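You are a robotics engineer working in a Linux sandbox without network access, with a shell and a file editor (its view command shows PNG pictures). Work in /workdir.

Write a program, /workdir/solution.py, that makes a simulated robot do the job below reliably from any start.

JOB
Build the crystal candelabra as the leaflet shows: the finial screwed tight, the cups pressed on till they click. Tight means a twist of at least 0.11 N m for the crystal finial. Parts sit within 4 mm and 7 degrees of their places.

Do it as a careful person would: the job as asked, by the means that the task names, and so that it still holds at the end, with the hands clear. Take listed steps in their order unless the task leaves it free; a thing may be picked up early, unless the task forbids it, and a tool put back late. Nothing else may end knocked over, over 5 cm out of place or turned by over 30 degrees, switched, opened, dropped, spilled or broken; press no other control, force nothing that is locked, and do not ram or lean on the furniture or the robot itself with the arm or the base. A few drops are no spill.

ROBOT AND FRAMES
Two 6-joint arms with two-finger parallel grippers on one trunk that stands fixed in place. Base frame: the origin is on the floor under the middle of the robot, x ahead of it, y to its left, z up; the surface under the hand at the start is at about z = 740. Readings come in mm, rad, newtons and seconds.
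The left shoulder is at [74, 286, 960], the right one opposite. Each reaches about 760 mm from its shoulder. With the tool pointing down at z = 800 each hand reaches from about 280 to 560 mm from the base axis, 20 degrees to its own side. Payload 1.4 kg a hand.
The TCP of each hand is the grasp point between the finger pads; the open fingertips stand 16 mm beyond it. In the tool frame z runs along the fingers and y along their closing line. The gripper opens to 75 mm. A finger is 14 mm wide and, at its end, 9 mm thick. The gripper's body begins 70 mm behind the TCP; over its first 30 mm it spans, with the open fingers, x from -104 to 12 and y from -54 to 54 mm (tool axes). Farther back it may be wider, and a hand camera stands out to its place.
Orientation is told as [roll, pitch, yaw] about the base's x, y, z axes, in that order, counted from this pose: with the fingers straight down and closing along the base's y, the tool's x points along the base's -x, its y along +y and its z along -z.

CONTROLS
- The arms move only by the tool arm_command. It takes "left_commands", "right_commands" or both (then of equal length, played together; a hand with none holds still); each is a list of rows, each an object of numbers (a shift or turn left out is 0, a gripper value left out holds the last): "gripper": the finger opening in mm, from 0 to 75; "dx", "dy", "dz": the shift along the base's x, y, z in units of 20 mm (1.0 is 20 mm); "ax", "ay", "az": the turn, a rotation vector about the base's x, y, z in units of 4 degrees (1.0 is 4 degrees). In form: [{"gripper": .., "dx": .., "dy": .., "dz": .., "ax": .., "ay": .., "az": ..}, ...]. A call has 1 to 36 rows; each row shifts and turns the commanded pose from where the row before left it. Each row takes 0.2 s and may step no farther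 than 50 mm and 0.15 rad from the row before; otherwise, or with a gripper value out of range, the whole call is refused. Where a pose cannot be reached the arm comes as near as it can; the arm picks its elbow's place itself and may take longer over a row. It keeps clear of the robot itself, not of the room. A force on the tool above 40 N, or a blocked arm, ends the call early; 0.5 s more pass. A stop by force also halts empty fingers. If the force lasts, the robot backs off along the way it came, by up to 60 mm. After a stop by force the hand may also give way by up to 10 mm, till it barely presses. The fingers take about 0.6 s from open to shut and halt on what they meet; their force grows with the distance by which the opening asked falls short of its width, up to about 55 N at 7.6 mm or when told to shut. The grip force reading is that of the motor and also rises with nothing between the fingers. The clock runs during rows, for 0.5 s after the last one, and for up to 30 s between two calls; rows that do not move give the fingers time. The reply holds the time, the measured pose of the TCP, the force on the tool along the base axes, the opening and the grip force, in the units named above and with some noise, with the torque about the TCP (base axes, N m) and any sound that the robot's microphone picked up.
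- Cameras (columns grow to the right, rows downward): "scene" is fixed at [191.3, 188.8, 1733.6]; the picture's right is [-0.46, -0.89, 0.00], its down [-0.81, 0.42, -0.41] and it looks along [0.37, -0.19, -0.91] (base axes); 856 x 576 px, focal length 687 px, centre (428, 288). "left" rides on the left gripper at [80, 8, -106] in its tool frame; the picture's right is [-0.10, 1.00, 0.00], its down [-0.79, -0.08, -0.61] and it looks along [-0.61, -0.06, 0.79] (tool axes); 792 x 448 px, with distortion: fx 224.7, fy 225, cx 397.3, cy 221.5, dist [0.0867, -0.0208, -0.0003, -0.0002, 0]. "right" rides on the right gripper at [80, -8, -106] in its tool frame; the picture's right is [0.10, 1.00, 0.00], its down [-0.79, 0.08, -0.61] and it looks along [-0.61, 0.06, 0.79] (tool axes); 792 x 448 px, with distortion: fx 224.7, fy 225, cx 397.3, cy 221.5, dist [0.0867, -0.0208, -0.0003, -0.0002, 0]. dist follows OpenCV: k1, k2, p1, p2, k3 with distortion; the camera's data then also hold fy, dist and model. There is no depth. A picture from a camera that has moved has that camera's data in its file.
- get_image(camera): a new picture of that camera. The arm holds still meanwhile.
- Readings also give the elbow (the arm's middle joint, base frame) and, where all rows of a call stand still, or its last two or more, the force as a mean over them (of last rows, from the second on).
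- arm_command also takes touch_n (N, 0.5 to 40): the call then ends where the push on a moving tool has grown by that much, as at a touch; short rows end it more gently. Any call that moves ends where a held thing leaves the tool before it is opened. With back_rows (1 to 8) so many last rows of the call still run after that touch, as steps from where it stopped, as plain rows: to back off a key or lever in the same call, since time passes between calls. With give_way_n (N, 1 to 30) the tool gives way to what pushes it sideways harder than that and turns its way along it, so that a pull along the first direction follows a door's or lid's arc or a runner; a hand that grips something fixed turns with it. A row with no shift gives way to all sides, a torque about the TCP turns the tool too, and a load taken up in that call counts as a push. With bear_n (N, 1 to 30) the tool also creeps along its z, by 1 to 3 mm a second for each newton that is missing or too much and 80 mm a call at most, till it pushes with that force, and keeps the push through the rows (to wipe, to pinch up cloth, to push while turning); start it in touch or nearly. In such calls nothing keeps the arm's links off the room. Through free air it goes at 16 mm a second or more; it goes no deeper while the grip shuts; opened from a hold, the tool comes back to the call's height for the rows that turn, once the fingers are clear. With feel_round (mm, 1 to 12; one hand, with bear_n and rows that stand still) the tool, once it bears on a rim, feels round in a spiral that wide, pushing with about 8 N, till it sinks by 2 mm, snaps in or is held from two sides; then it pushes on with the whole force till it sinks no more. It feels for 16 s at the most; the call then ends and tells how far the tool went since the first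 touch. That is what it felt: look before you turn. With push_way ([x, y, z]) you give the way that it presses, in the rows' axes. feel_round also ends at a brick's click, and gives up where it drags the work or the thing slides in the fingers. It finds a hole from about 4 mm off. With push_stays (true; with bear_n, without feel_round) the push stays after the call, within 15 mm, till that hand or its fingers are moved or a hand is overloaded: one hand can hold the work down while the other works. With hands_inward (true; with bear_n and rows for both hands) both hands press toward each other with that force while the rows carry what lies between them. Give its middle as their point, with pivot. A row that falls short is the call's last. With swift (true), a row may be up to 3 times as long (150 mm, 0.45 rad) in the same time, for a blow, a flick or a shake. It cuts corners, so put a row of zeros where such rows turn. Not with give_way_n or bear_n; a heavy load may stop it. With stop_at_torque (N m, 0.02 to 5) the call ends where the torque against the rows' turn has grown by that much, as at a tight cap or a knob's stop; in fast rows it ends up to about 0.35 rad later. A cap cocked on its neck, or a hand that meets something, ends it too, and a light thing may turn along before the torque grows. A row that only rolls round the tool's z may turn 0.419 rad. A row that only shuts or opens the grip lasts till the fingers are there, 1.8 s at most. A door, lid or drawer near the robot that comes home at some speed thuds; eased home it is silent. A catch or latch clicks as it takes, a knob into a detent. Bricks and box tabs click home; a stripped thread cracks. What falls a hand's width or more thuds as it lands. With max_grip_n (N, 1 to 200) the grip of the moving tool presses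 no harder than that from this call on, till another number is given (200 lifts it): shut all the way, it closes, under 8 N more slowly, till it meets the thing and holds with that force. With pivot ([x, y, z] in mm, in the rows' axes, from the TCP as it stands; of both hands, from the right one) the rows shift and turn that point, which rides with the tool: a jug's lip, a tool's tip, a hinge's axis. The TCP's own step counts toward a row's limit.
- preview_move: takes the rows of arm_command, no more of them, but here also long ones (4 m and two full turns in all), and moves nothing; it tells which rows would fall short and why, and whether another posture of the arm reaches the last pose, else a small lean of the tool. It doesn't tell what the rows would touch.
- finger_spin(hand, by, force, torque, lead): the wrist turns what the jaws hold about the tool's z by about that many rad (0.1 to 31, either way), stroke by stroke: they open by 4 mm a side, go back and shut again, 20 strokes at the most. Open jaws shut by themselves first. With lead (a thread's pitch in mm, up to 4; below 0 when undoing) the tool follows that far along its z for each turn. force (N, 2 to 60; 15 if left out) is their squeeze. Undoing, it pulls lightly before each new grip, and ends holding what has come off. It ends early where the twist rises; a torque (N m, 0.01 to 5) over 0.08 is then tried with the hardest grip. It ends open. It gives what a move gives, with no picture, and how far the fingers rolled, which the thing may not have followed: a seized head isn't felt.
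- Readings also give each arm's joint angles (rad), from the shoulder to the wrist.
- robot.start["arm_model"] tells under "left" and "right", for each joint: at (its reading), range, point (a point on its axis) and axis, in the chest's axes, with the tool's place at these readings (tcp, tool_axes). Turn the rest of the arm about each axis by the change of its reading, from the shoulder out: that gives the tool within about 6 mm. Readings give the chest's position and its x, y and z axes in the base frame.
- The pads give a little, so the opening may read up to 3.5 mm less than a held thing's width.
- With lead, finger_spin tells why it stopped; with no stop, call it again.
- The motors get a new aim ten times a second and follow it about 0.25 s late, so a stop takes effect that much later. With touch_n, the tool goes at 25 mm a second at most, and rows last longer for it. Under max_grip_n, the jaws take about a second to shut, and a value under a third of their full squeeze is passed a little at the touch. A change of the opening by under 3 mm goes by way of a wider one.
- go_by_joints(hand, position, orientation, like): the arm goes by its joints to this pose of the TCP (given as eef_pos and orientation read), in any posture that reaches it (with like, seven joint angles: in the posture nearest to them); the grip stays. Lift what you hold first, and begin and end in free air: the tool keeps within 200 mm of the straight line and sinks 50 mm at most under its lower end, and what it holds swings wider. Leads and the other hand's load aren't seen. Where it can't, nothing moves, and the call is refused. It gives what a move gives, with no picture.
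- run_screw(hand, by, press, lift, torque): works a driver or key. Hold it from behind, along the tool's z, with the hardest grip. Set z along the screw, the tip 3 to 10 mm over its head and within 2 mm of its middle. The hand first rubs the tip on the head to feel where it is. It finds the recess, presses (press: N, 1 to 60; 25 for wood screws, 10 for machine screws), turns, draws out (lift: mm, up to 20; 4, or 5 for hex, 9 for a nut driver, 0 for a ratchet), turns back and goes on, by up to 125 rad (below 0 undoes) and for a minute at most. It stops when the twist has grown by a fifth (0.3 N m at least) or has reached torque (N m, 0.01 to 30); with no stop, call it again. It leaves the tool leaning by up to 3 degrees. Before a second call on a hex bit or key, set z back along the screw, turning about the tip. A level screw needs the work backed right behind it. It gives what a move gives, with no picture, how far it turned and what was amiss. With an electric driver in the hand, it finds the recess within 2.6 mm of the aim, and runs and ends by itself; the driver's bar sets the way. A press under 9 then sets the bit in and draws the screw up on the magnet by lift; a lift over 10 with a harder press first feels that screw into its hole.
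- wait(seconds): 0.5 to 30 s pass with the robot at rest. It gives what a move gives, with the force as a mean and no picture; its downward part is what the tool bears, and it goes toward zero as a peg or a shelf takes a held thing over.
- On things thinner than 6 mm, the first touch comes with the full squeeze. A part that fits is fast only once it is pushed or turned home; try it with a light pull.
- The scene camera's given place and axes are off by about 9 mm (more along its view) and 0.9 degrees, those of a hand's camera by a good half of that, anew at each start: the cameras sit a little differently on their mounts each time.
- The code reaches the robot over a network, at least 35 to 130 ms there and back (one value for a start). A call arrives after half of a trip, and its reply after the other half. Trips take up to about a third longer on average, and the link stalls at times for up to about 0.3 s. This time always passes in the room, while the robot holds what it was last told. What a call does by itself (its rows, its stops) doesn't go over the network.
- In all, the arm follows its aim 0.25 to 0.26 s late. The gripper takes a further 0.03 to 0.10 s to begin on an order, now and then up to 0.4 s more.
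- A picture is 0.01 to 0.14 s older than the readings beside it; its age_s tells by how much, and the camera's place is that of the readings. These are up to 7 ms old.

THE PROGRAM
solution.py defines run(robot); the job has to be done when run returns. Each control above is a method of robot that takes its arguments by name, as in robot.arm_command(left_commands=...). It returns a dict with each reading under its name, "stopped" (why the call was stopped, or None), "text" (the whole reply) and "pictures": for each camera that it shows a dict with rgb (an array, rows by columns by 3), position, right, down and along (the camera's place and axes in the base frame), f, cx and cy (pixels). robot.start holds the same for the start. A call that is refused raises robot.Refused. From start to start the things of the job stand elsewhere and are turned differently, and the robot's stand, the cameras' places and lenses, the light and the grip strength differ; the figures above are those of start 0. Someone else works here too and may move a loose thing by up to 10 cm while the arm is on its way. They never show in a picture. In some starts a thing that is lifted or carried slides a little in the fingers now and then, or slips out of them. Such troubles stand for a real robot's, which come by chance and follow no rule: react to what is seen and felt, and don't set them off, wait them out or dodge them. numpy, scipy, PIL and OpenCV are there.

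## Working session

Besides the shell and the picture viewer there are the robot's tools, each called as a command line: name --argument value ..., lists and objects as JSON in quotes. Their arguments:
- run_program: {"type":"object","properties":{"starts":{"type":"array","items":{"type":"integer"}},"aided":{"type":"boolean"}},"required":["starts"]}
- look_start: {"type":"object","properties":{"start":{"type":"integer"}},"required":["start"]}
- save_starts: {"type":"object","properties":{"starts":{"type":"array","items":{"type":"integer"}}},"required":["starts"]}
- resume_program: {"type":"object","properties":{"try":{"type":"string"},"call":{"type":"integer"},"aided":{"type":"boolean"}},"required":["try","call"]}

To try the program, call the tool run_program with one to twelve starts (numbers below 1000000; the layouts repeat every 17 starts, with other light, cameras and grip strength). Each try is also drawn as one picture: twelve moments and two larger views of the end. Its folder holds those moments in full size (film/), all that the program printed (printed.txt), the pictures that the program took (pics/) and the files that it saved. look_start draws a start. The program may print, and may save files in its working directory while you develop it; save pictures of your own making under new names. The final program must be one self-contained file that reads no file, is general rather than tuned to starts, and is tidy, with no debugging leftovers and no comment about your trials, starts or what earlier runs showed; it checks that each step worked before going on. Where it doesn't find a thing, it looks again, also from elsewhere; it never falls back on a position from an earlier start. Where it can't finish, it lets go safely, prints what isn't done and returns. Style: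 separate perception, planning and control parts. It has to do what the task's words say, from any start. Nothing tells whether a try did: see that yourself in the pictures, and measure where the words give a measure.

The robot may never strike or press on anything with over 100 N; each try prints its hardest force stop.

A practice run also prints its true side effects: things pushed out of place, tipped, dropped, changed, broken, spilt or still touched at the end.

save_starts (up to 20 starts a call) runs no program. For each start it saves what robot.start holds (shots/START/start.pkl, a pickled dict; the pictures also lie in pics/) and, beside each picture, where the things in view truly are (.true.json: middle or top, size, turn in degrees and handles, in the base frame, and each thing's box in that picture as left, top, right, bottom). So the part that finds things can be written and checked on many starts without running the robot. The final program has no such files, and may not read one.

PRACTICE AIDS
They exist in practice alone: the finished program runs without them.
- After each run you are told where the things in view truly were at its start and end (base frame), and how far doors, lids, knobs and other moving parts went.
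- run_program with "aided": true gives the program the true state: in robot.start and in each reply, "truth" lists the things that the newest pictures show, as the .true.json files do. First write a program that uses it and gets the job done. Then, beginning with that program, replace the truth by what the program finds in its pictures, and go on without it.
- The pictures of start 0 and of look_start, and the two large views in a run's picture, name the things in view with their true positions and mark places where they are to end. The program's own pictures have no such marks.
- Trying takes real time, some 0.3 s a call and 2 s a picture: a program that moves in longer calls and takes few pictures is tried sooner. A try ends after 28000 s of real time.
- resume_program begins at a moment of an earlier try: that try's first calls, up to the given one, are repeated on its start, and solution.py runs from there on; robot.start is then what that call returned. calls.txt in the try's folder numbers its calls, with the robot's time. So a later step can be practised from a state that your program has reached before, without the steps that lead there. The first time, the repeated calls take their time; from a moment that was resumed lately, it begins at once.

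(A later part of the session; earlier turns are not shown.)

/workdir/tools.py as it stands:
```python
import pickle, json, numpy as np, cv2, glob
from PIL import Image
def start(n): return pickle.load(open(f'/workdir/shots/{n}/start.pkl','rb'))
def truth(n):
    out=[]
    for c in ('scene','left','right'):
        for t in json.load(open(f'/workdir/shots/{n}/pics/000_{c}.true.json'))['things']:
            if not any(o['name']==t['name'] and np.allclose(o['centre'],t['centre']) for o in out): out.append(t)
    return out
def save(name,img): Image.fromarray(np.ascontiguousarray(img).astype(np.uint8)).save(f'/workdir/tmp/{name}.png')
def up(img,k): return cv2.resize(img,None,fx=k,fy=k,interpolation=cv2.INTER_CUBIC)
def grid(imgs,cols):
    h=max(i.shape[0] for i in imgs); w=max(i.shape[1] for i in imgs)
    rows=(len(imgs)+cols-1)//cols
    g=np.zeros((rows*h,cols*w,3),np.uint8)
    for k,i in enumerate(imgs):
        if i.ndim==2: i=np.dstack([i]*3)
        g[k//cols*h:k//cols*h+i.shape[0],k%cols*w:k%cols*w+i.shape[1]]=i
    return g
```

View /workdir/tmp/leaf.png

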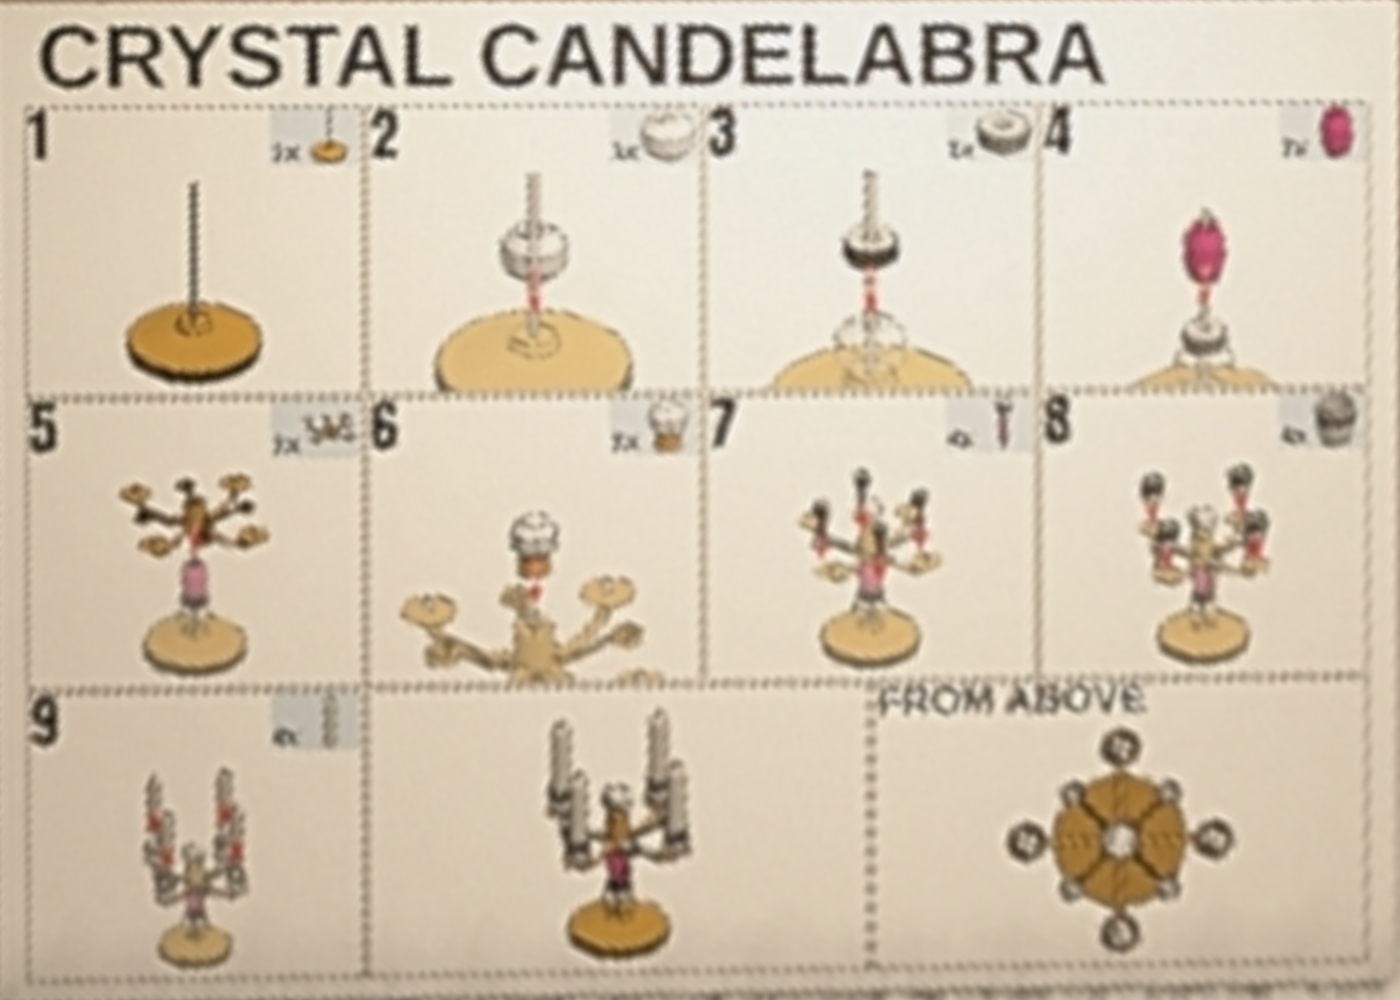

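View /workdir/tmp/a.png

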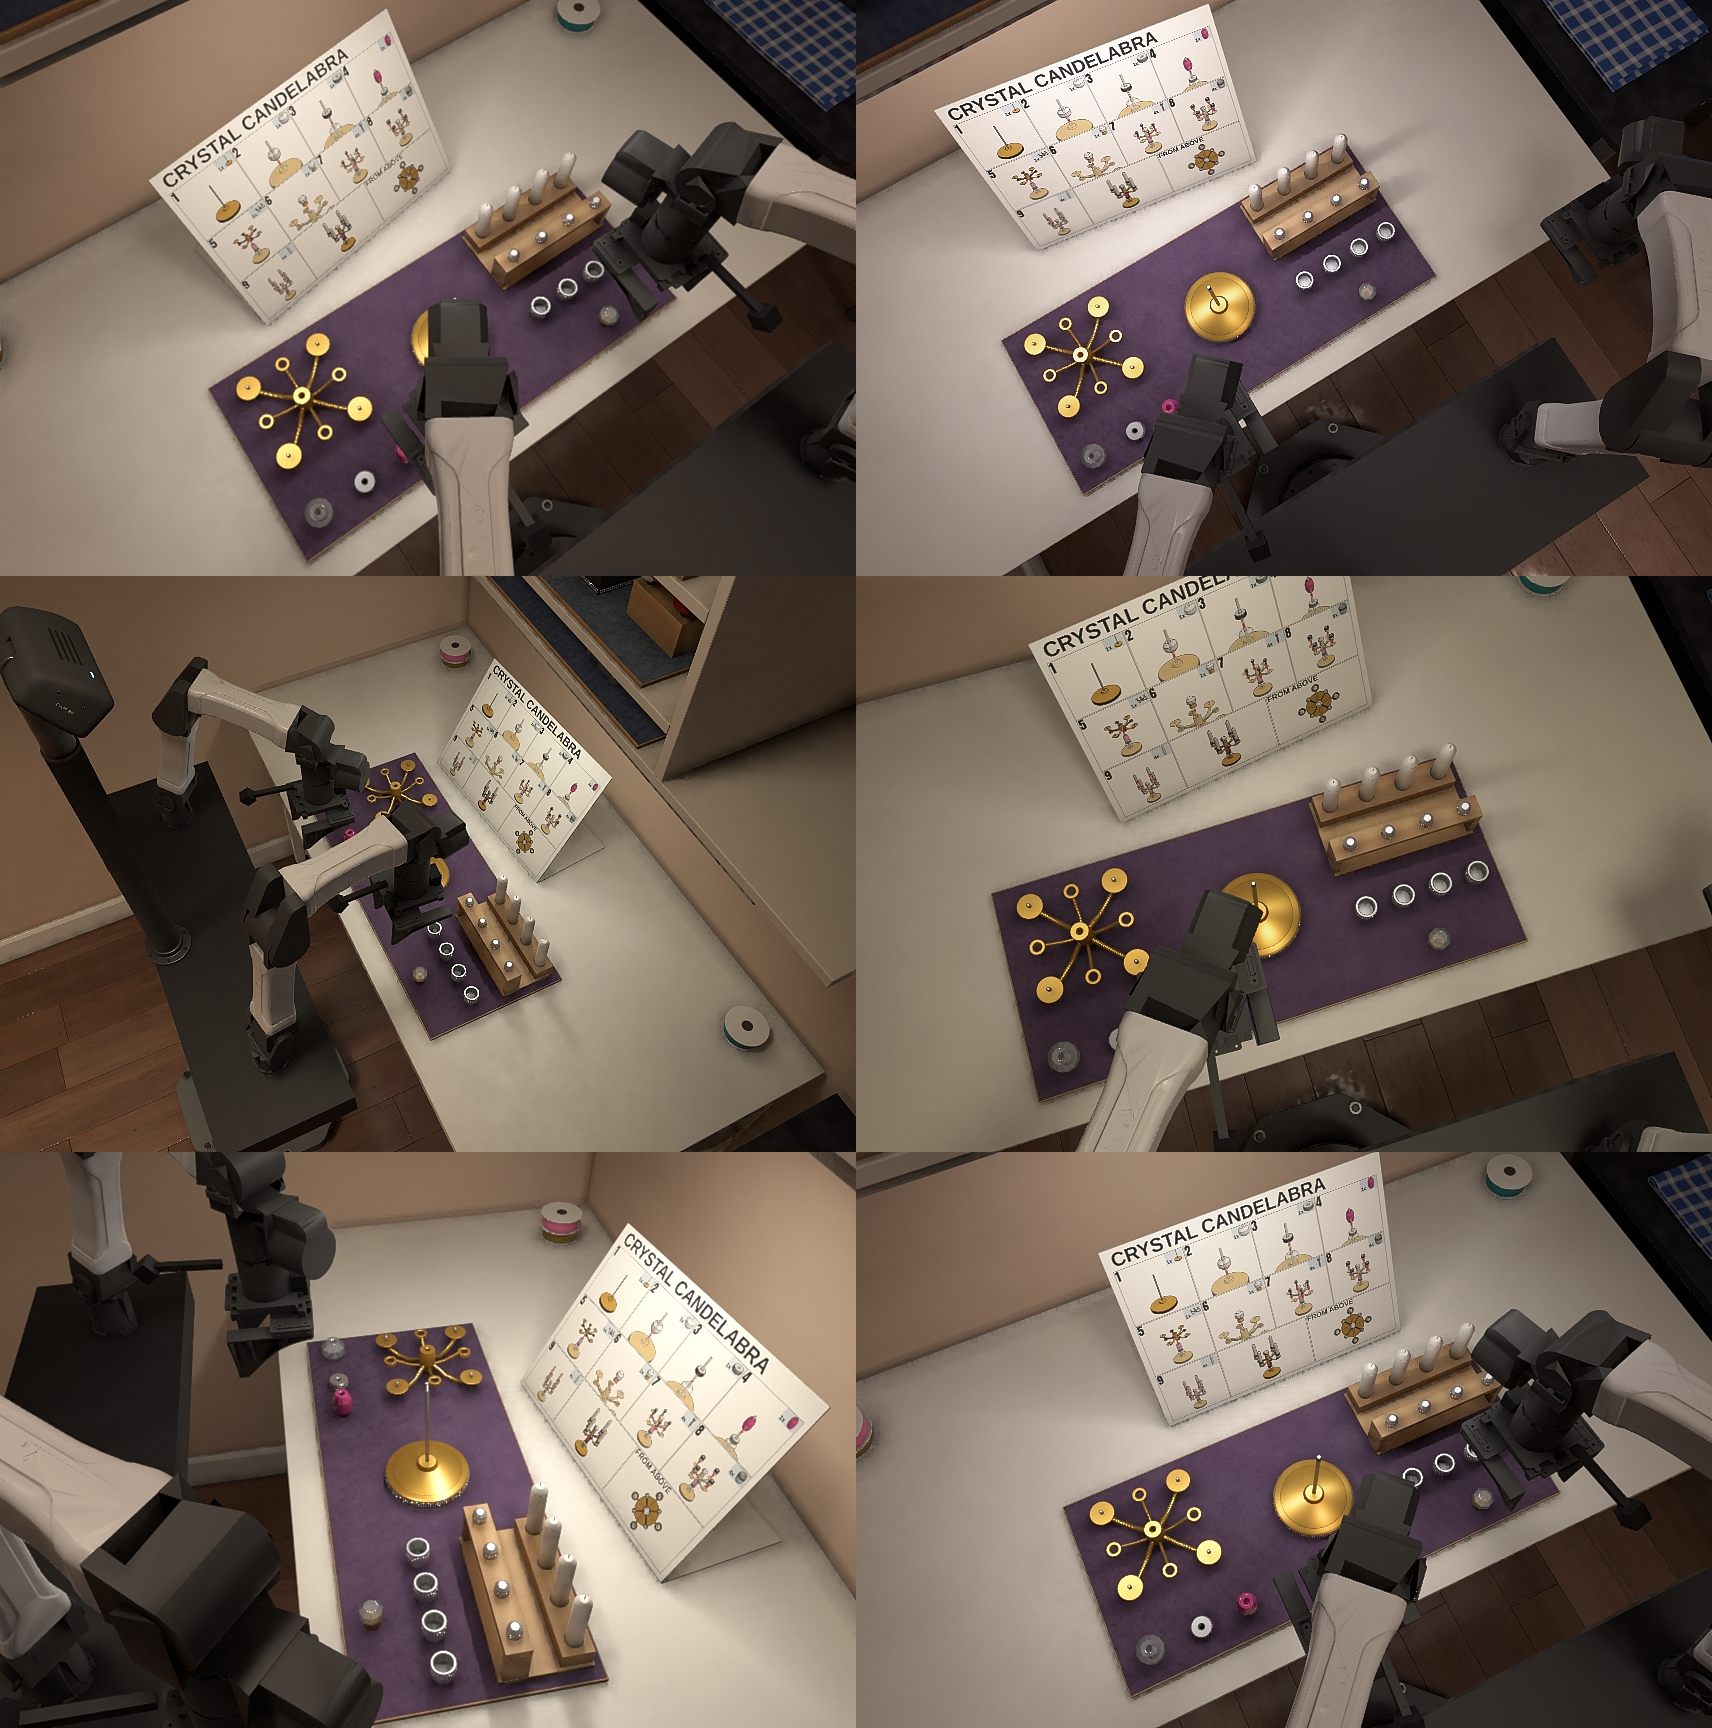

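View /workdir/tmp/b.png

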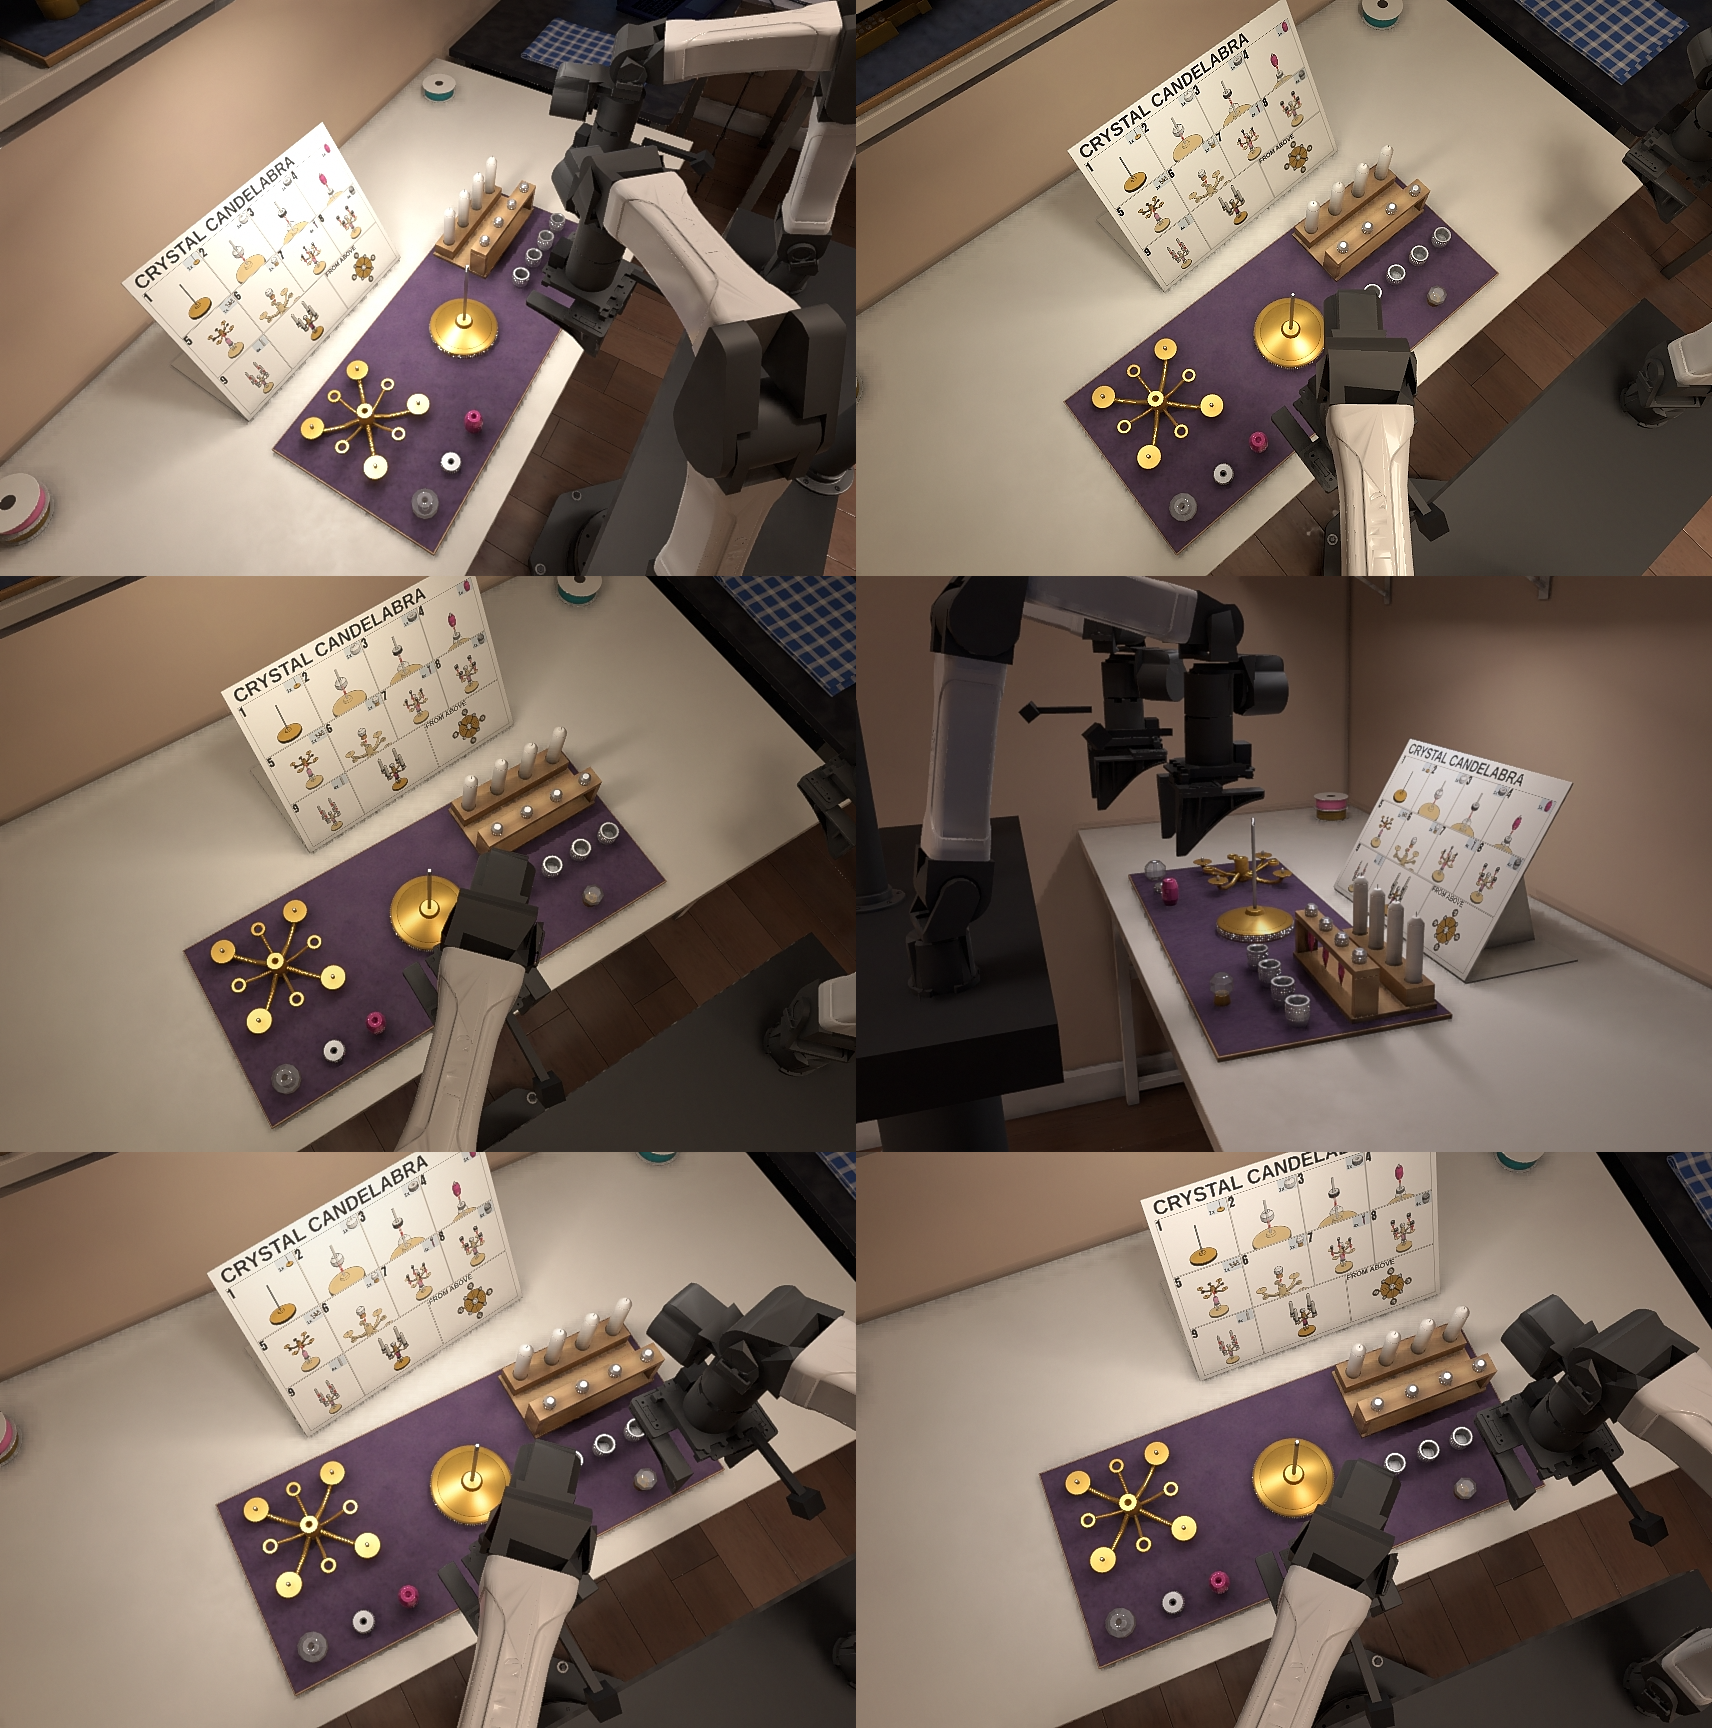

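```bash
cd /workdir; python3 -c "
from tools import *
for n in range(17):
    T=truth(n); s=start(n); c=s['pictures']['scene']
    g=lambda nm:[(t['centre'][:2],t['yaw']) for t in T if nm in t['name']]
    print(n,g('foot'),g('crown'),g('ball'),g('fini'),len(g('cup')),c['position'],c['f'],s['left_eef_pos'],s['right_eef_pos'],s['chest position'], s['pictures']['left']['f'], s['pictures']['right']['f'])
print([k for k in s])
"
```

```text
0 [([495.0, -5.0], -90.0)] [([540.0, 230.0], -45.0)] [([390.0, 295.0], -90.0)] [([383.0, -230.0], 180.0)] 2 [ 191.3  188.8 1733.6] 687.3 [270.0, 44.4, 971.8] [324.2, -224.5, 1014.3] [0.1, 0.2, 960.0] 224.7 224.7
1 [([495.0, -5.0], -90.0)] [([540.0, 230.0], -45.0)] [([390.0, 295.0], -90.0)] [([383.0, -230.0], 180.0)] 2 [ 259.8  222.7 1747.6] 650.5 [314.0, 110.1, 970.9] [332.9, -211.8, 971.2] [0.0, -0.1, 959.9] 224.7 224.7
2 [([490.0, -17.0], -89.0)] [([533.0, 218.0], -44.0)] [([382.0, 282.0], -89.0)] [([380.0, -243.0], -179.0)] 2 [ 275.5  -11.6 1851.9] 655.5 [260.3, 75.6, 970.7] [226.9, -500.2, 970.2] [0.1, -0.2, 959.9] 224.7 224.7
3 [([495.0, -5.0], -90.0)] [([540.0, 230.0], -45.0)] [([390.0, 295.0], -90.0)] [([383.0, -230.0], 180.0)] 2 [  68.6 -896.1 2211.2] 791.3 [266.8, 57.2, 971.7] [321.8, -228.6, 1022.2] [0.1, 0.2, 960.1] 224.7 224.7
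4 [([494.0, -3.0], -89.0)] [([535.0, 233.0], -44.0)] [([383.0, 295.0], -89.0)] [([386.0, -230.0], -179.0)] 2 [ 249.5   46.6 1847.9] 791.3 [318.0, 92.3, 971.3] [232.2, -493.8, 999.8] [-0.2, 0.1, 960.0] 224.7 224.7
5 [([495.0, -5.0], -90.0)] [([540.0, 230.0], -45.0)] [([390.0, 295.0], -90.0)] [([383.0, -230.0], 180.0)] 2 [ 366.9 -734.5 1577.6] 756.4 [267.9, 56.3, 971.4] [231.6, -494.9, 1014.0] [-0.1, -0.0, 960.0] 224.7 224.7
6 [([495.0, -5.0], -90.0)] [([540.0, 230.0], -45.0)] [([390.0, 295.0], -90.0)] [([383.0, -230.0], 180.0)] 2 [ 220.2  176.  1755. ] 698.3 [266.8, 61.8, 971.5] [333.4, -211.4, 971.2] [0.1, -0.1, 959.9] 224.7 224.7
7 [([495.0, -5.0], -90.0)] [([540.0, 230.0], -45.0)] [([390.0, 295.0], -90.0)] [([383.0, -230.0], 180.0)] 2 [ 237.3  505.7 1620.5] 587.8 [269.5, 47.4, 995.5] [335.5, -207.3, 971.0] [0.1, 0.0, 959.9] 224.7 224.7
8 [([495.0, -5.0], -90.0)] [([540.0, 230.0], -45.0)] [([390.0, 295.0], -90.0)] [([383.0, -230.0], 180.0)] 2 [ 240.9  230.4 1801.5] 660.4 [260.3, 88.2, 1024.1] [231.8, -494.9, 1002.3] [-0.0, 0.0, 959.9] 224.7 224.7
9 [([491.0, -18.0], -90.0)] [([535.0, 217.0], -45.0)] [([385.0, 282.0], -90.0)] [([379.0, -243.0], -180.0)] 2 [ 187.8  167.6 1800.8] 714.9 [272.0, 35.0, 993.8] [226.6, -500.1, 970.3] [-0.2, 0.1, 960.1] 224.7 224.7
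10 [([490.0, -21.0], -91.0)] [([540.0, 213.0], -46.0)] [([392.0, 281.0], -91.0)] [([372.0, -243.0], 179.0)] 2 [  137.1 -1139.9  1213.8] 791.3 [270.6, 39.7, 971.5] [326.1, -222.7, 971.1] [-0.0, 0.1, 960.0] 224.7 224.7
11 [([495.0, -5.0], -90.0)] [([540.0, 230.0], -45.0)] [([390.0, 295.0], -90.0)] [([383.0, -230.0], 180.0)] 2 [ 255.8  175.5 1759.9] 699.5 [270.0, 43.8, 992.4] [333.1, -211.4, 971.4] [0.1, 0.1, 960.1] 224.7 224.7
12 [([495.0, -5.0], -90.0)] [([540.0, 230.0], -45.0)] [([390.0, 295.0], -90.0)] [([383.0, -230.0], 180.0)] 2 [ 245.   130.9 1770.7] 708.4 [270.9, 38.3, 971.7] [317.3, -234.8, 997.6] [-0.0, 0.2, 960.0] 224.7 224.7
13 [([495.0, -5.0], -90.0)] [([540.0, 230.0], -45.0)] [([390.0, 295.0], -90.0)] [([383.0, -230.0], 180.0)] 2 [ 104.3  269.2 2126.9] 791.3 [269.3, 46.0, 971.5] [230.8, -494.9, 1005.4] [0.1, 0.0, 960.1] 224.7 224.7
14 [([495.0, -5.0], -90.0)] [([540.0, 230.0], -45.0)] [([390.0, 295.0], -90.0)] [([383.0, -230.0], 180.0)] 2 [ 359.6 -959.8 1163.3] 791.3 [267.3, 59.8, 971.2] [231.0, -493.8, 1003.8] [-0.1, 0.1, 960.0] 224.7 224.7
15 [([495.0, -5.0], -90.0)] [([540.0, 230.0], -45.0)] [([390.0, 295.0], -90.0)] [([383.0, -230.0], 180.0)] 2 [ 290.4  201.  1817. ] 624.2 [264.8, 70.4, 971.1] [230.4, -494.5, 1026.2] [-0.2, 0.2, 960.1] 224.7 224.7
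16 [([487.0, -19.0], -91.0)] [([535.0, 215.0], -46.0)] [([386.0, 283.0], -91.0)] [([371.0, -242.0], 179.0)] 2 [ 307.5  288.6 1722.1] 557.9 [268.8, 51.6, 971.6] [318.0, -233.6, 971.3] [0.1, -0.1, 960.0] 224.7 224.7
['stopped', 'text', 't', 'left_eef_pos', 'left_orientation', 'left_contact_force', 'left_ft_torque', 'left_width', 'left_grip_force', 'left_joint angles', 'left_elbow', 'right_eef_pos', 'right_orientation', 'right_contact_force', 'right_ft_torque', 'right_width', 'right_grip_force', 'right_joint angles', 'right_elbow', 'chest position', 'chest axes', 'pictures', 'arm_model']
```

```bash
cd /workdir; cat > kin.py <<'EOF'
import numpy as np
from scipy.spatial.transform import Rotation as Rot
from scipy.optimize import least_squares
R0=np.diag([-1.,1,-1])
def rpy2R(o): return Rot.from_euler('xyz',o).as_matrix()@R0
def R2rpy(R): return Rot.from_matrix(R@R0.T).as_euler('xyz')
class Kin:
    def __init__(s,start,hand):
        m=start['arm_model'][hand]; s.at=np.array(m['at']); s.rng=np.array(m['range']); s.pt=np.array(m['point']); s.ax=np.array(m['axis'])
        s.tcp=np.array(m['tcp']); s.R=np.array(m['tool_axes']).T; s.c=np.array(start['chest position']); s.idx=[0,1,3,4,5,6]
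    def fk(s,q,full=False):
        R=np.eye(3); t=np.zeros(3); pts=[]; axs=[]
        for i in s.idx:
            pts.append(R@s.pt[i]+t+s.c); a=s.ax[i]/np.linalg.norm(s.ax[i]); axs.append(R@a)
            Ri=Rot.from_rotvec(a*(q[i]-s.at[i])).as_matrix()
            t=t+R@(s.pt[i]-Ri@s.pt[i]); R=R@Ri
        if full: return R@s.tcp+t+s.c,R@s.R,np.array(pts),np.array(axs)
        return R@s.tcp+t+s.c,R@s.R
    def ik(s,p,R,q0=None):
        q=np.array(s.at if q0 is None else q0,float)
        def f(x):
            q[s.idx]=x; pp,RR=s.fk(q); return np.r_[pp-p,200*Rot.from_matrix(RR@R.T).as_rotvec()]
        r=least_squares(f,np.clip(q[s.idx],s.rng[s.idx,0]+1e-3,s.rng[s.idx,1]-1e-3),bounds=(s.rng[s.idx,0],s.rng[s.idx,1]))
        q[s.idx]=r.x; return q,np.linalg.norm(r.fun)
EOF
python3 -c "
from tools import *; from kin import *
np.set_printoptions(precision=2,suppress=True,linewidth=150)
s=start(0); K={h:Kin(s,h) for h in ('left','right')}
s2=start(2)
for h in K: print(K[h].fk(s2[h+'_joint angles']), s2[h+'_eef_pos'], rpy2R(s2[h+'_orientation']))
for h,p in [('right',(610,-150,850)),('right',(610,-315,850)),('right',(610,-150,920)),('right',(495,-5,950)),('right',(555,55,900)),('right',(555,55,1000)),('right',(555,55,1060)),('right',(555,-65,1060)),('right',(435,55,1060)),('left',(540,230,785)),('left',(495,-5,980)),('left',(495,-5,800)),('left',(390,295,765))]:
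  for yaw in (-45,0,45,90):
    q,e=K[h].ik(np.array(p),rpy2R([0,0,np.radians(yaw)])); print(h,p,yaw,q,round(e,1))
"
```

```text
(array([260.04,  75.83, 970.94]), array([[-1.  ,  0.  , -0.01],
       [ 0.  ,  1.  ,  0.01],
       [ 0.01,  0.01, -1.  ]])) [260.3, 75.6, 970.7] [[-1.    0.   -0.01]
 [ 0.    1.    0.01]
 [ 0.01  0.01 -1.  ]]
(array([ 226.98, -499.72,  969.95]), array([[-1.  ,  0.  , -0.  ],
       [ 0.  ,  1.  , -0.01],
       [ 0.  , -0.01, -1.  ]])) [226.9, -500.2, 970.2] [[-1.    0.   -0.  ]
 [ 0.    1.   -0.01]
 [ 0.   -0.01 -1.  ]]
right (610, -150, 850) -45 [0.2  1.33 0.   0.24 1.4  1.57 1.01] 46.1
right (610, -150, 850) 0 [0.25 1.33 0.   0.24 1.35 1.57 0.26] 58.9
right (610, -150, 850) 45 [ 0.3   1.33  0.    0.24  1.36  1.57 -0.5 ] 56.3
right (610, -150, 850) 90 [ 0.34  1.33  0.    0.24  1.42  1.58 -1.26] 39.7
right (610, -315, 850) -45 [-0.08  1.32  0.    0.24  1.43  1.57  0.72] 40.1
right (610, -315, 850) 0 [-0.03  1.32  0.    0.24  1.4   1.57 -0.03] 47.5
right (610, -315, 850) 45 [ 0.03  1.32  0.    0.24  1.43  1.57 -0.78] 39.0
right (610, -315, 850) 90 [ 0.05  1.32  0.    0.24  1.5   1.57 -1.53] 19.4
right (610, -150, 920) -45 [0.2  1.2  0.   0.24 1.47 1.56 1.02] 59.6
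right (610, -150, 920) 0 [0.25 1.2  0.   0.24 1.42 1.57 0.26] 72.5
right (610, -150, 920) 45 [ 0.31  1.2   0.    0.24  1.43  1.58 -0.51] 69.8
right (610, -150, 920) 90 [ 0.34  1.2   0.    0.24  1.5   1.58 -1.26] 53.1
right (495, -5, 950) -45 [0.51 1.04 0.   0.44 1.54 1.56 1.32] 34.1
right (495, -5, 950) 0 [0.55 1.1  0.   0.32 1.54 1.56 0.57] 49.9
right (495, -5, 950) 45 [ 0.61  1.11  0.    0.29  1.54  1.57 -0.18] 54.0
right (495, -5, 950) 90 [ 0.67  1.07  0.    0.37  1.54  1.58 -0.93] 43.1
right (555, 55, 900) -45 [0.55 1.26 0.   0.24 1.38 1.56 1.38] 69.5
right (555, 55, 900) 0 [0.58 1.25 0.   0.24 1.31 1.57 0.62] 87.5
right (555, 55, 900) 45 [ 0.63  1.25  0.    0.24  1.29  1.57 -0.16] 92.3
right (555, 55, 900) 90 [ 0.68  1.25  0.    0.24  1.34  1.58 -0.94] 81.1
right (555, 55, 1000) -45 [0.55 1.09 0.   0.24 1.46 1.55 1.4 ] 94.2
right (555, 55, 1000) 0 [0.58 1.09 0.   0.24 1.38 1.56 0.63] 112.4
right (555, 55, 1000) 45 [ 0.63  1.09  0.    0.24  1.36  1.57 -0.17] 117.4
right (555, 55, 1000) 90 [ 0.69  1.09  0.    0.24  1.41  1.59 -0.95] 105.9
right (555, 55, 1060) -45 [0.54 1.   0.   0.24 1.48 1.54 1.41] 113.5
right (555, 55, 1060) 0 [0.57 0.99 0.   0.24 1.4  1.55 0.64] 131.9
right (555, 55, 1060) 45 [ 0.64  0.99  0.    0.24  1.38  1.58 -0.17] 136.9
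right (555, 55, 1060) 90 [ 0.69  1.    0.    0.24  1.43  1.6  -0.96] 125.3
right (555, -65, 1060) -45 [0.36 0.89 0.   0.38 1.54 1.54 1.2 ] 86.8
right (555, -65, 1060) 0 [0.4  0.93 0.   0.29 1.54 1.56 0.44] 101.6
right (555, -65, 1060) 45 [ 0.47  0.93  0.    0.28  1.54  1.58 -0.34] 102.7
right (555, -65, 1060) 90 [ 0.52  0.89  0.    0.37  1.54  1.6  -1.1 ] 89.1
right (435, 55, 1060) -45 [0.66 0.77 0.   0.57 1.54 1.54 1.49] 66.0
right (435, 55, 1060) 0 [0.69 0.83 0.   0.45 1.54 1.55 0.73] 81.8
right (435, 55, 1060) 45 [ 0.76  0.86  0.    0.4   1.54  1.57 -0.03] 88.5
right (435, 55, 1060) 90 [ 0.82  0.83  0.    0.46  1.54  1.59 -0.78] 80.9
left (540, 230, 785) -45 [ 0.2   1.24  0.    0.66  1.25  1.57 -0.59] 0.0
left (540, 230, 785) 0 [0.13 1.33 0.   0.47 1.34 1.57 0.13] 0.0
left (540, 230, 785) 45 [0.08 1.17 0.   0.79 1.18 1.57 0.86] 0.0
left (540, 230, 785) 90 [0.05 0.99 0.   1.14 1.01 1.57 1.63] 0.0
left (495, -5, 980) -45 [ 0.63  1.05  0.    0.3   1.54  1.57 -0.17] 66.5
left (495, -5, 980) 0 [0.56 1.04 0.   0.33 1.54 1.56 0.59] 62.1
left (495, -5, 980) 45 [0.53 0.98 0.   0.44 1.54 1.56 1.34] 46.1
left (495, -5, 980) 90 [0.52 0.9  0.   0.58 1.54 1.55 2.06] 31.3
left (495, -5, 800) -45 [ 0.63  1.41  0.    0.24  1.38  1.57 -0.16] 28.7
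left (495, -5, 800) 0 [0.57 1.41 0.   0.24 1.39 1.57 0.58] 24.2
left (495, -5, 800) 45 [0.53 1.42 0.   0.24 1.46 1.57 1.32] 6.8
left (495, -5, 800) 90 [0.53 1.13 0.   0.81 1.2  1.56 2.06] 9.0
left (390, 295, 765) -45 [ 0.1   0.63  0.    1.91  0.6   1.57 -0.69] 0.0
left (390, 295, 765) 0 [0.01 0.66 0.   1.86 0.63 1.57 0.01] 0.0
left (390, 295, 765) 45 [-0.07  0.63  0.    1.92  0.6   1.57  0.71] 0.0
left (390, 295, 765) 90 [-0.12  0.54  0.    2.07  0.53  1.57  1.45] 0.0
```

look_start --start 14

```text
t: 0.0
left_eef_pos: [267.3, 59.8, 971.2]
left_orientation: [0.0, -0.006, -0.006]
left_contact_force: [-0.4, -0.6, 0.7]
left_ft_torque: [0.04, 0.0, 0.02]
left_width: 75.1
left_grip_force: 0.0
left_joint angles: [0.764, 0.284, 0.0, 1.532, 1.321, 1.574, 0.761]
left_elbow: [126.7, 235.5, 1214.8]
right_eef_pos: [231.0, -493.8, 1003.8]
right_orientation: [-0.016, -0.002, -0.002]
right_contact_force: [0.6, -0.1, 0.3]
right_ft_torque: [0.0, 0.0, -0.01]
right_width: 75.1
right_grip_force: 0.1
right_joint angles: [-0.726, 0.059, 0.0, 1.67, 1.401, 1.583, -0.726]
right_elbow: [87.6, -323.3, 1225.6]
chest position: [-0.1, 0.1, 960.0]
chest axes: [[1.0, -0.0004, 0.0], [0.0004, 1.0, 0.0], [0.0, 0.0, 1.0]]
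pictures: runs/002_start14/pics/000_scene.png, runs/002_start14/pics/000_right.png, runs/002_start14/pics/000_left.png
```

```bash
cd /workdir; cat > explib.py <<'EOF'
import numpy as np, pickle, time, os
from scipy.spatial.transform import Rotation as Rot
np.set_printoptions(precision=2,suppress=True,linewidth=170)
R0=np.diag([-1.,1,-1])
def rpy2R(o): return Rot.from_euler('xyz',o).as_matrix()@R0
def R2rpy(R): return Rot.from_matrix(R@R0.T).as_euler('xyz')
def tool(yaw,tilt,roll=0):
    return Rot.from_euler('ZYX',[yaw,-tilt,roll],degrees=True).as_matrix()@R0
class Rig:
    def __init__(s,robot):
        s.r=robot; s.last=robot.start; s.log=[]; s.cmd={h:s.pose(h) for h in('left','right')}
    def pose(s,h): return np.array(s.last[h+'_eef_pos'],float),rpy2R(s.last[h+'_orientation'])
    def rec(s,tag,rep,pics=False):
        d={k:v for k,v in rep.items() if k!='pictures'}; d['tag']=tag; d['cmd']=dict(s.cmd)
        if pics: d['pictures']={c:dict(p) for c,p in rep['pictures'].items()}
        s.log.append(d)
        if 'left_eef_pos' in rep and 'right_eef_pos' in rep: s.last=rep
        else: s.last={**s.last,**rep}
    def rows(s,h,p,R,step=30,rot=6,grip=None,hold=0):
        p0,Rc=s.cmd[h]; d=np.array(p,float)-p0; w=np.degrees(Rot.from_matrix(R@Rc.T).as_rotvec())
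        n=int(max(1,np.ceil(np.linalg.norm(d)/step),np.ceil(np.linalg.norm(w)/rot)))
        row=dict(dx=d[0]/n/20,dy=d[1]/n/20,dz=d[2]/n/20,ax=w[0]/n/4,ay=w[1]/n/4,az=w[2]/n/4)
        row={k:float(v) for k,v in row.items()}
        if grip is not None: row['gripper']=grip
        return [dict(row) for _ in range(n)]+[{'dx':0.0} for _ in range(hold)]
    def go(s,h,p,R=None,step=30,rot=6,grip=None,hold=0,tag='',**kw):
        if R is None: R=s.cmd[h][1]
        rows=s.rows(h,p,R,step,rot,grip,hold); t=time.time()
        rep=s.r.arm_command(**{h+'_commands':rows},**kw); s.cmd[h]=(np.array(p,float),R); s.rec(tag,rep)
        pm,Rm=s.pose(h)
        print(f'{tag} {h} t={rep["t"]} to',np.array(p,float),'err',pm-p,np.degrees(Rot.from_matrix(Rm@R.T).as_rotvec()),'F',rep[h+'_contact_force'],'w',rep[h+'_width'],rep[h+'_grip_force'],rep['stopped'],list(rep.get('pictures',{})),round(time.time()-t,1))
        return rep
    def pic(s,cam,tag=''):
        rep=s.r.get_image(camera=cam); s.rec(tag,rep,True); return rep
    def dump(s): pickle.dump(s.log,open('log.pkl','wb'))
EOF
cat > exp1.py <<'EOF'
def run(robot):
    print(os.getcwd(),os.listdir('.'),os.path.exists('/workdir/tools.py'),[a for a in dir(robot) if not a.startswith('_')])
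    g=Rig(robot)
    try:
        r=g.go('left',(300,300,960),tool(0,0)); print(r['text']); print(list(r))
        r=g.pic('left'); print(r['text']); print(list(r))
        g.go('left',(300,300,960))
        g.go('left',(300,300,960))
        for i in range(4): g.go('left',(300+i+1,300,960))
        for i in range(4): g.go('left',(304,300,960+i+1))
        g.go('right',(300,-330,960),tool(0,0)); g.pic('scene')
        g.go('left',(390,220,860),tool(0,0)); g.pic('left')
        g.go('left',(390,260,830),tool(0,20)); g.pic('left')
        g.go('left',(390,185,830),tool(0,35)); g.pic('left')
        g.go('left',(480,230,850),tool(0,10)); g.pic('left')
        g.go('left',(530,230,850),tool(0,10)); g.pic('left')
        g.go('left',(450,230,840),tool(0,40)); g.pic('left')
        g.go('left',(420,100,930),tool(-40,30)); g.pic('left')
        g.go('left',(455,25,940),tool(-36,35)); g.pic('left')
        g.go('left',(420,60,830),tool(-40,30)); g.pic('left')
        g.go('left',(330,250,930),tool(0,10))
        g.go('right',(383,-230,850),tool(0,0)); g.pic('right')
        g.go('right',(383,-230,825),tool(0,35)); g.pic('right')
        g.go('right',(455,-230,850),tool(0,15)); g.pic('right')
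        g.go('right',(480,-230,850),tool(0,35)); g.pic('right')
        g.go('right',(540,-230,900),tool(0,25)); g.pic('right')
        g.go('right',(570,-230,900),tool(0,40)); g.pic('right')
        g.go('right',(450,-100,940),tool(30,35)); g.pic('right'); g.pic('scene')
    finally:
        g.dump()
EOF
cat explib.py exp1.py > solution.py
```

```text
(no output)
```

run_program --starts '[14]' --aided true

```text
start 14: the program ran to its end; ended at 40 s after 48 calls; force stops 0; side effects: none; picture: runs/003_start14/film.png
truly, at the start (base frame, mm): candelabra foot middle [495.0, -5.0, 838.0], turned -90.0 degrees; crystal ball bead middle [390.0, 295.0, 765.0], turned -90.0 degrees; rhinestone spacer middle [390.0, 220.0, 754.0], turned -90.0 degrees; pink barrel bead middle [390.0, 150.0, 770.0], turned -90.0 degrees; candelabra crown middle [540.0, 230.0, 770.0], turned -45.0 degrees; pink crystal drop middle [535.0, -150.0, 797.0], turned -90.0 degrees; white taper candle middle [610.0, -150.0, 811.0], turned -90.0 degrees; pink crystal drop middle [535.0, -205.0, 797.0], turned -90.0 degrees; white taper candle middle [610.0, -205.0, 811.0], turned -90.0 degrees; pink crystal drop middle [535.0, -260.0, 797.0], turned -90.0 degrees; white taper candle middle [610.0, -260.0, 811.0], turned -90.0 degrees; pink crystal drop middle [535.0, -315.0, 797.0], turned -90.0 degrees; white taper candle middle [610.0, -315.0, 811.0], turned -90.0 degrees; crystal finial middle [383.0, -230.0, 767.0], turned 180.0 degrees; candle cup middle [455.0, -150.0, 764.0], turned 180.0 degrees; candle cup middle [455.0, -205.0, 764.0], turned 180.0 degrees
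truly, at the end (base frame, mm): candelabra foot middle [495.0, -5.0, 838.0], turned -90.0 degrees; crystal ball bead middle [390.0, 295.0, 765.0], turned -90.0 degrees; rhinestone spacer middle [390.0, 220.0, 754.0], turned -90.0 degrees; pink barrel bead middle [390.0, 150.0, 770.0], turned -90.0 degrees; candelabra crown middle [540.0, 230.0, 770.0], turned -45.0 degrees; pink crystal drop middle [535.0, -150.0, 797.0], turned -90.0 degrees; white taper candle middle [610.0, -150.0, 811.0], turned -90.0 degrees; pink crystal drop middle [535.0, -205.0, 797.0], turned -90.0 degrees; white taper candle middle [610.0, -205.0, 811.0], turned -90.0 degrees; pink crystal drop middle [535.0, -260.0, 797.0], turned -90.0 degrees; white taper candle middle [610.0, -260.0, 811.0], turned -90.0 degrees; pink crystal drop middle [535.0, -315.0, 797.0], turned -90.0 degrees; white taper candle middle [610.0, -315.0, 811.0], turned -90.0 degrees; crystal finial middle [383.0, -230.0, 767.0], turned 180.0 degrees; candle cup middle [455.0, -150.0, 764.0], turned 180.0 degrees; candle cup middle [455.0, -205.0, 764.0], turned 180.0 degrees
0.3] w 75.1 0.0 None [] 0.5
 left t=8.9 to [304. 300. 962.] err [-0.3  1.9  0.2] [ 0.52 -0.23  0.29] F [-2.2, -1.0, -1.0] w 75.1 0.0 None [] 0.5
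 left t=9.6 to [304. 300. 963.] err [-1.   1.9 -0.7] [ 0.52 -0.11  0.29] F [-0.7, -0.5, 0.2] w 75.1 0.0 None [] 0.4
 left t=10.4 to [304. 300. 964.] err [-0.5  2.  -0.3] [ 0.52 -0.11  0.29] F [-0.7, -0.3, -0.3] w 75.1 0.0 None [] 0.5
 right t=12.4 to [ 300. -330.  960.] err [-1.3 -1.  -2.4] [ 0.    0.23 -0.11] F [-2.2, -0.2, -1.5] w 75.1 0.1 None [] 1.3
 left t=14.4 to [390. 220. 860.] err [-2.8  2.2  3.3] [0.29 0.   0.29] F [-4.2, 1.4, -0.5] w 75.1 0.0 None [] 1.3
 left t=15.9 to [390. 260. 830.] err [-1.3 -2.   0.9] [-0.27  0.29  0.19] F [2.6, 0.3, -1.0] w 75.1 0.1 None [] 0.8
 left t=17.1 to [390. 185. 830.] err [-1.5  0.3  1.5] [-0.05  0.57 -0.03] F [-1.2, 1.5, 0.6] w 75.1 0.1 None [] 0.7
 left t=18.8 to [480. 230. 850.] err [-1.  -0.4  1.6] [ 0.28 -0.2   0.34] F [-3.4, -0.5, 0.1] w 75.1 0.1 None [] 0.8
 left t=19.9 to [530. 230. 850.] err [-1.8  0.1  1.8] [ 0.28 -0.2   0.45] F [-5.1, 0.5, -0.7] w 75.1 0.1 None [] 0.5
 left t=21.6 to [450. 230. 840.] err [ 0.4  2.5 -1.9] [0.   0.58 0.  ] F [2.2, -0.5, -0.7] w 75.1 0.0 None [] 0.9
 left t=23.7 to [420. 100. 930.] err [-0.9  5.9  2.9] [-0.2  -0.24  0.7 ] F [-2.8, 1.1, -1.5] w 75.1 0.1 None [] 1.3
 left t=25.0 to [455.  25. 940.] err [-1.1  4.2  3.6] [-0.06  0.32 -0.09] F [-3.4, 1.6, -1.5] w 75.1 0.1 None [] 0.8
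 left t=26.6 to [420.  60. 830.] err [-1.  -0.9  4.1] [-0.13  0.    0.47] F [0.7, -0.4, 0.0] w 75.1 0.0 None [] 0.9
 left t=28.9 to [330. 250. 930.] err [ 0.4 -1.7 -2.3] [-0.23  0.26 -0.33] F [1.9, -0.7, 0.6] w 75.1 0.0 None [] 1.2
 right t=30.7 to [ 383. -230.  850.] err [-2.  -0.3 -0.2] [ 0.17  0.29 -0.12] F [-1.7, -0.5, 0.1] w 75.1 0.0 None [] 0.9
 right t=32.6 to [ 383. -230.  825.] err [ 0.5  0.3 -0.3] [-0.19  0.39  0.04] F [1.8, 0.1, -0.9] w 75.1 0.1 None [] 1.0
 right t=34.1 to [ 455. -230.  850.] err [-0.5 -2.3  0.1] [-0.28 -0.3   0.15] F [-1.9, 0.3, -0.2] w 75.1 0.1 None [] 1.0
 right t=35.5 to [ 480. -230.  850.] err [-0.2 -0.6 -1.7] [ 0.14  0.79 -0.3 ] F [1.6, 1.2, 0.7] w 75.1 0.0 None [] 0.9
 right t=36.8 to [ 540. -230.  900.] err [0.2 2.3 2.4] [ 0.   -0.32  0.  ] F [-4.0, -1.3, -0.3] w 75.1 0.0 None [] 0.7
 right t=38.1 to [ 570. -230.  900.] err [ 0.2  1.9 -0.7] [0.22 0.58 0.24] F [2.5, 0.5, -0.1] w 75.1 0.0 None [] 0.8
 right t=40.2 to [ 450. -100.  940.] err [ 2.6 -1.8 -2.1] [-0.33  0.39 -0.56] F [-2.6, -0.4, -1.3] w 75.1 0.1 None [] 1.4
```

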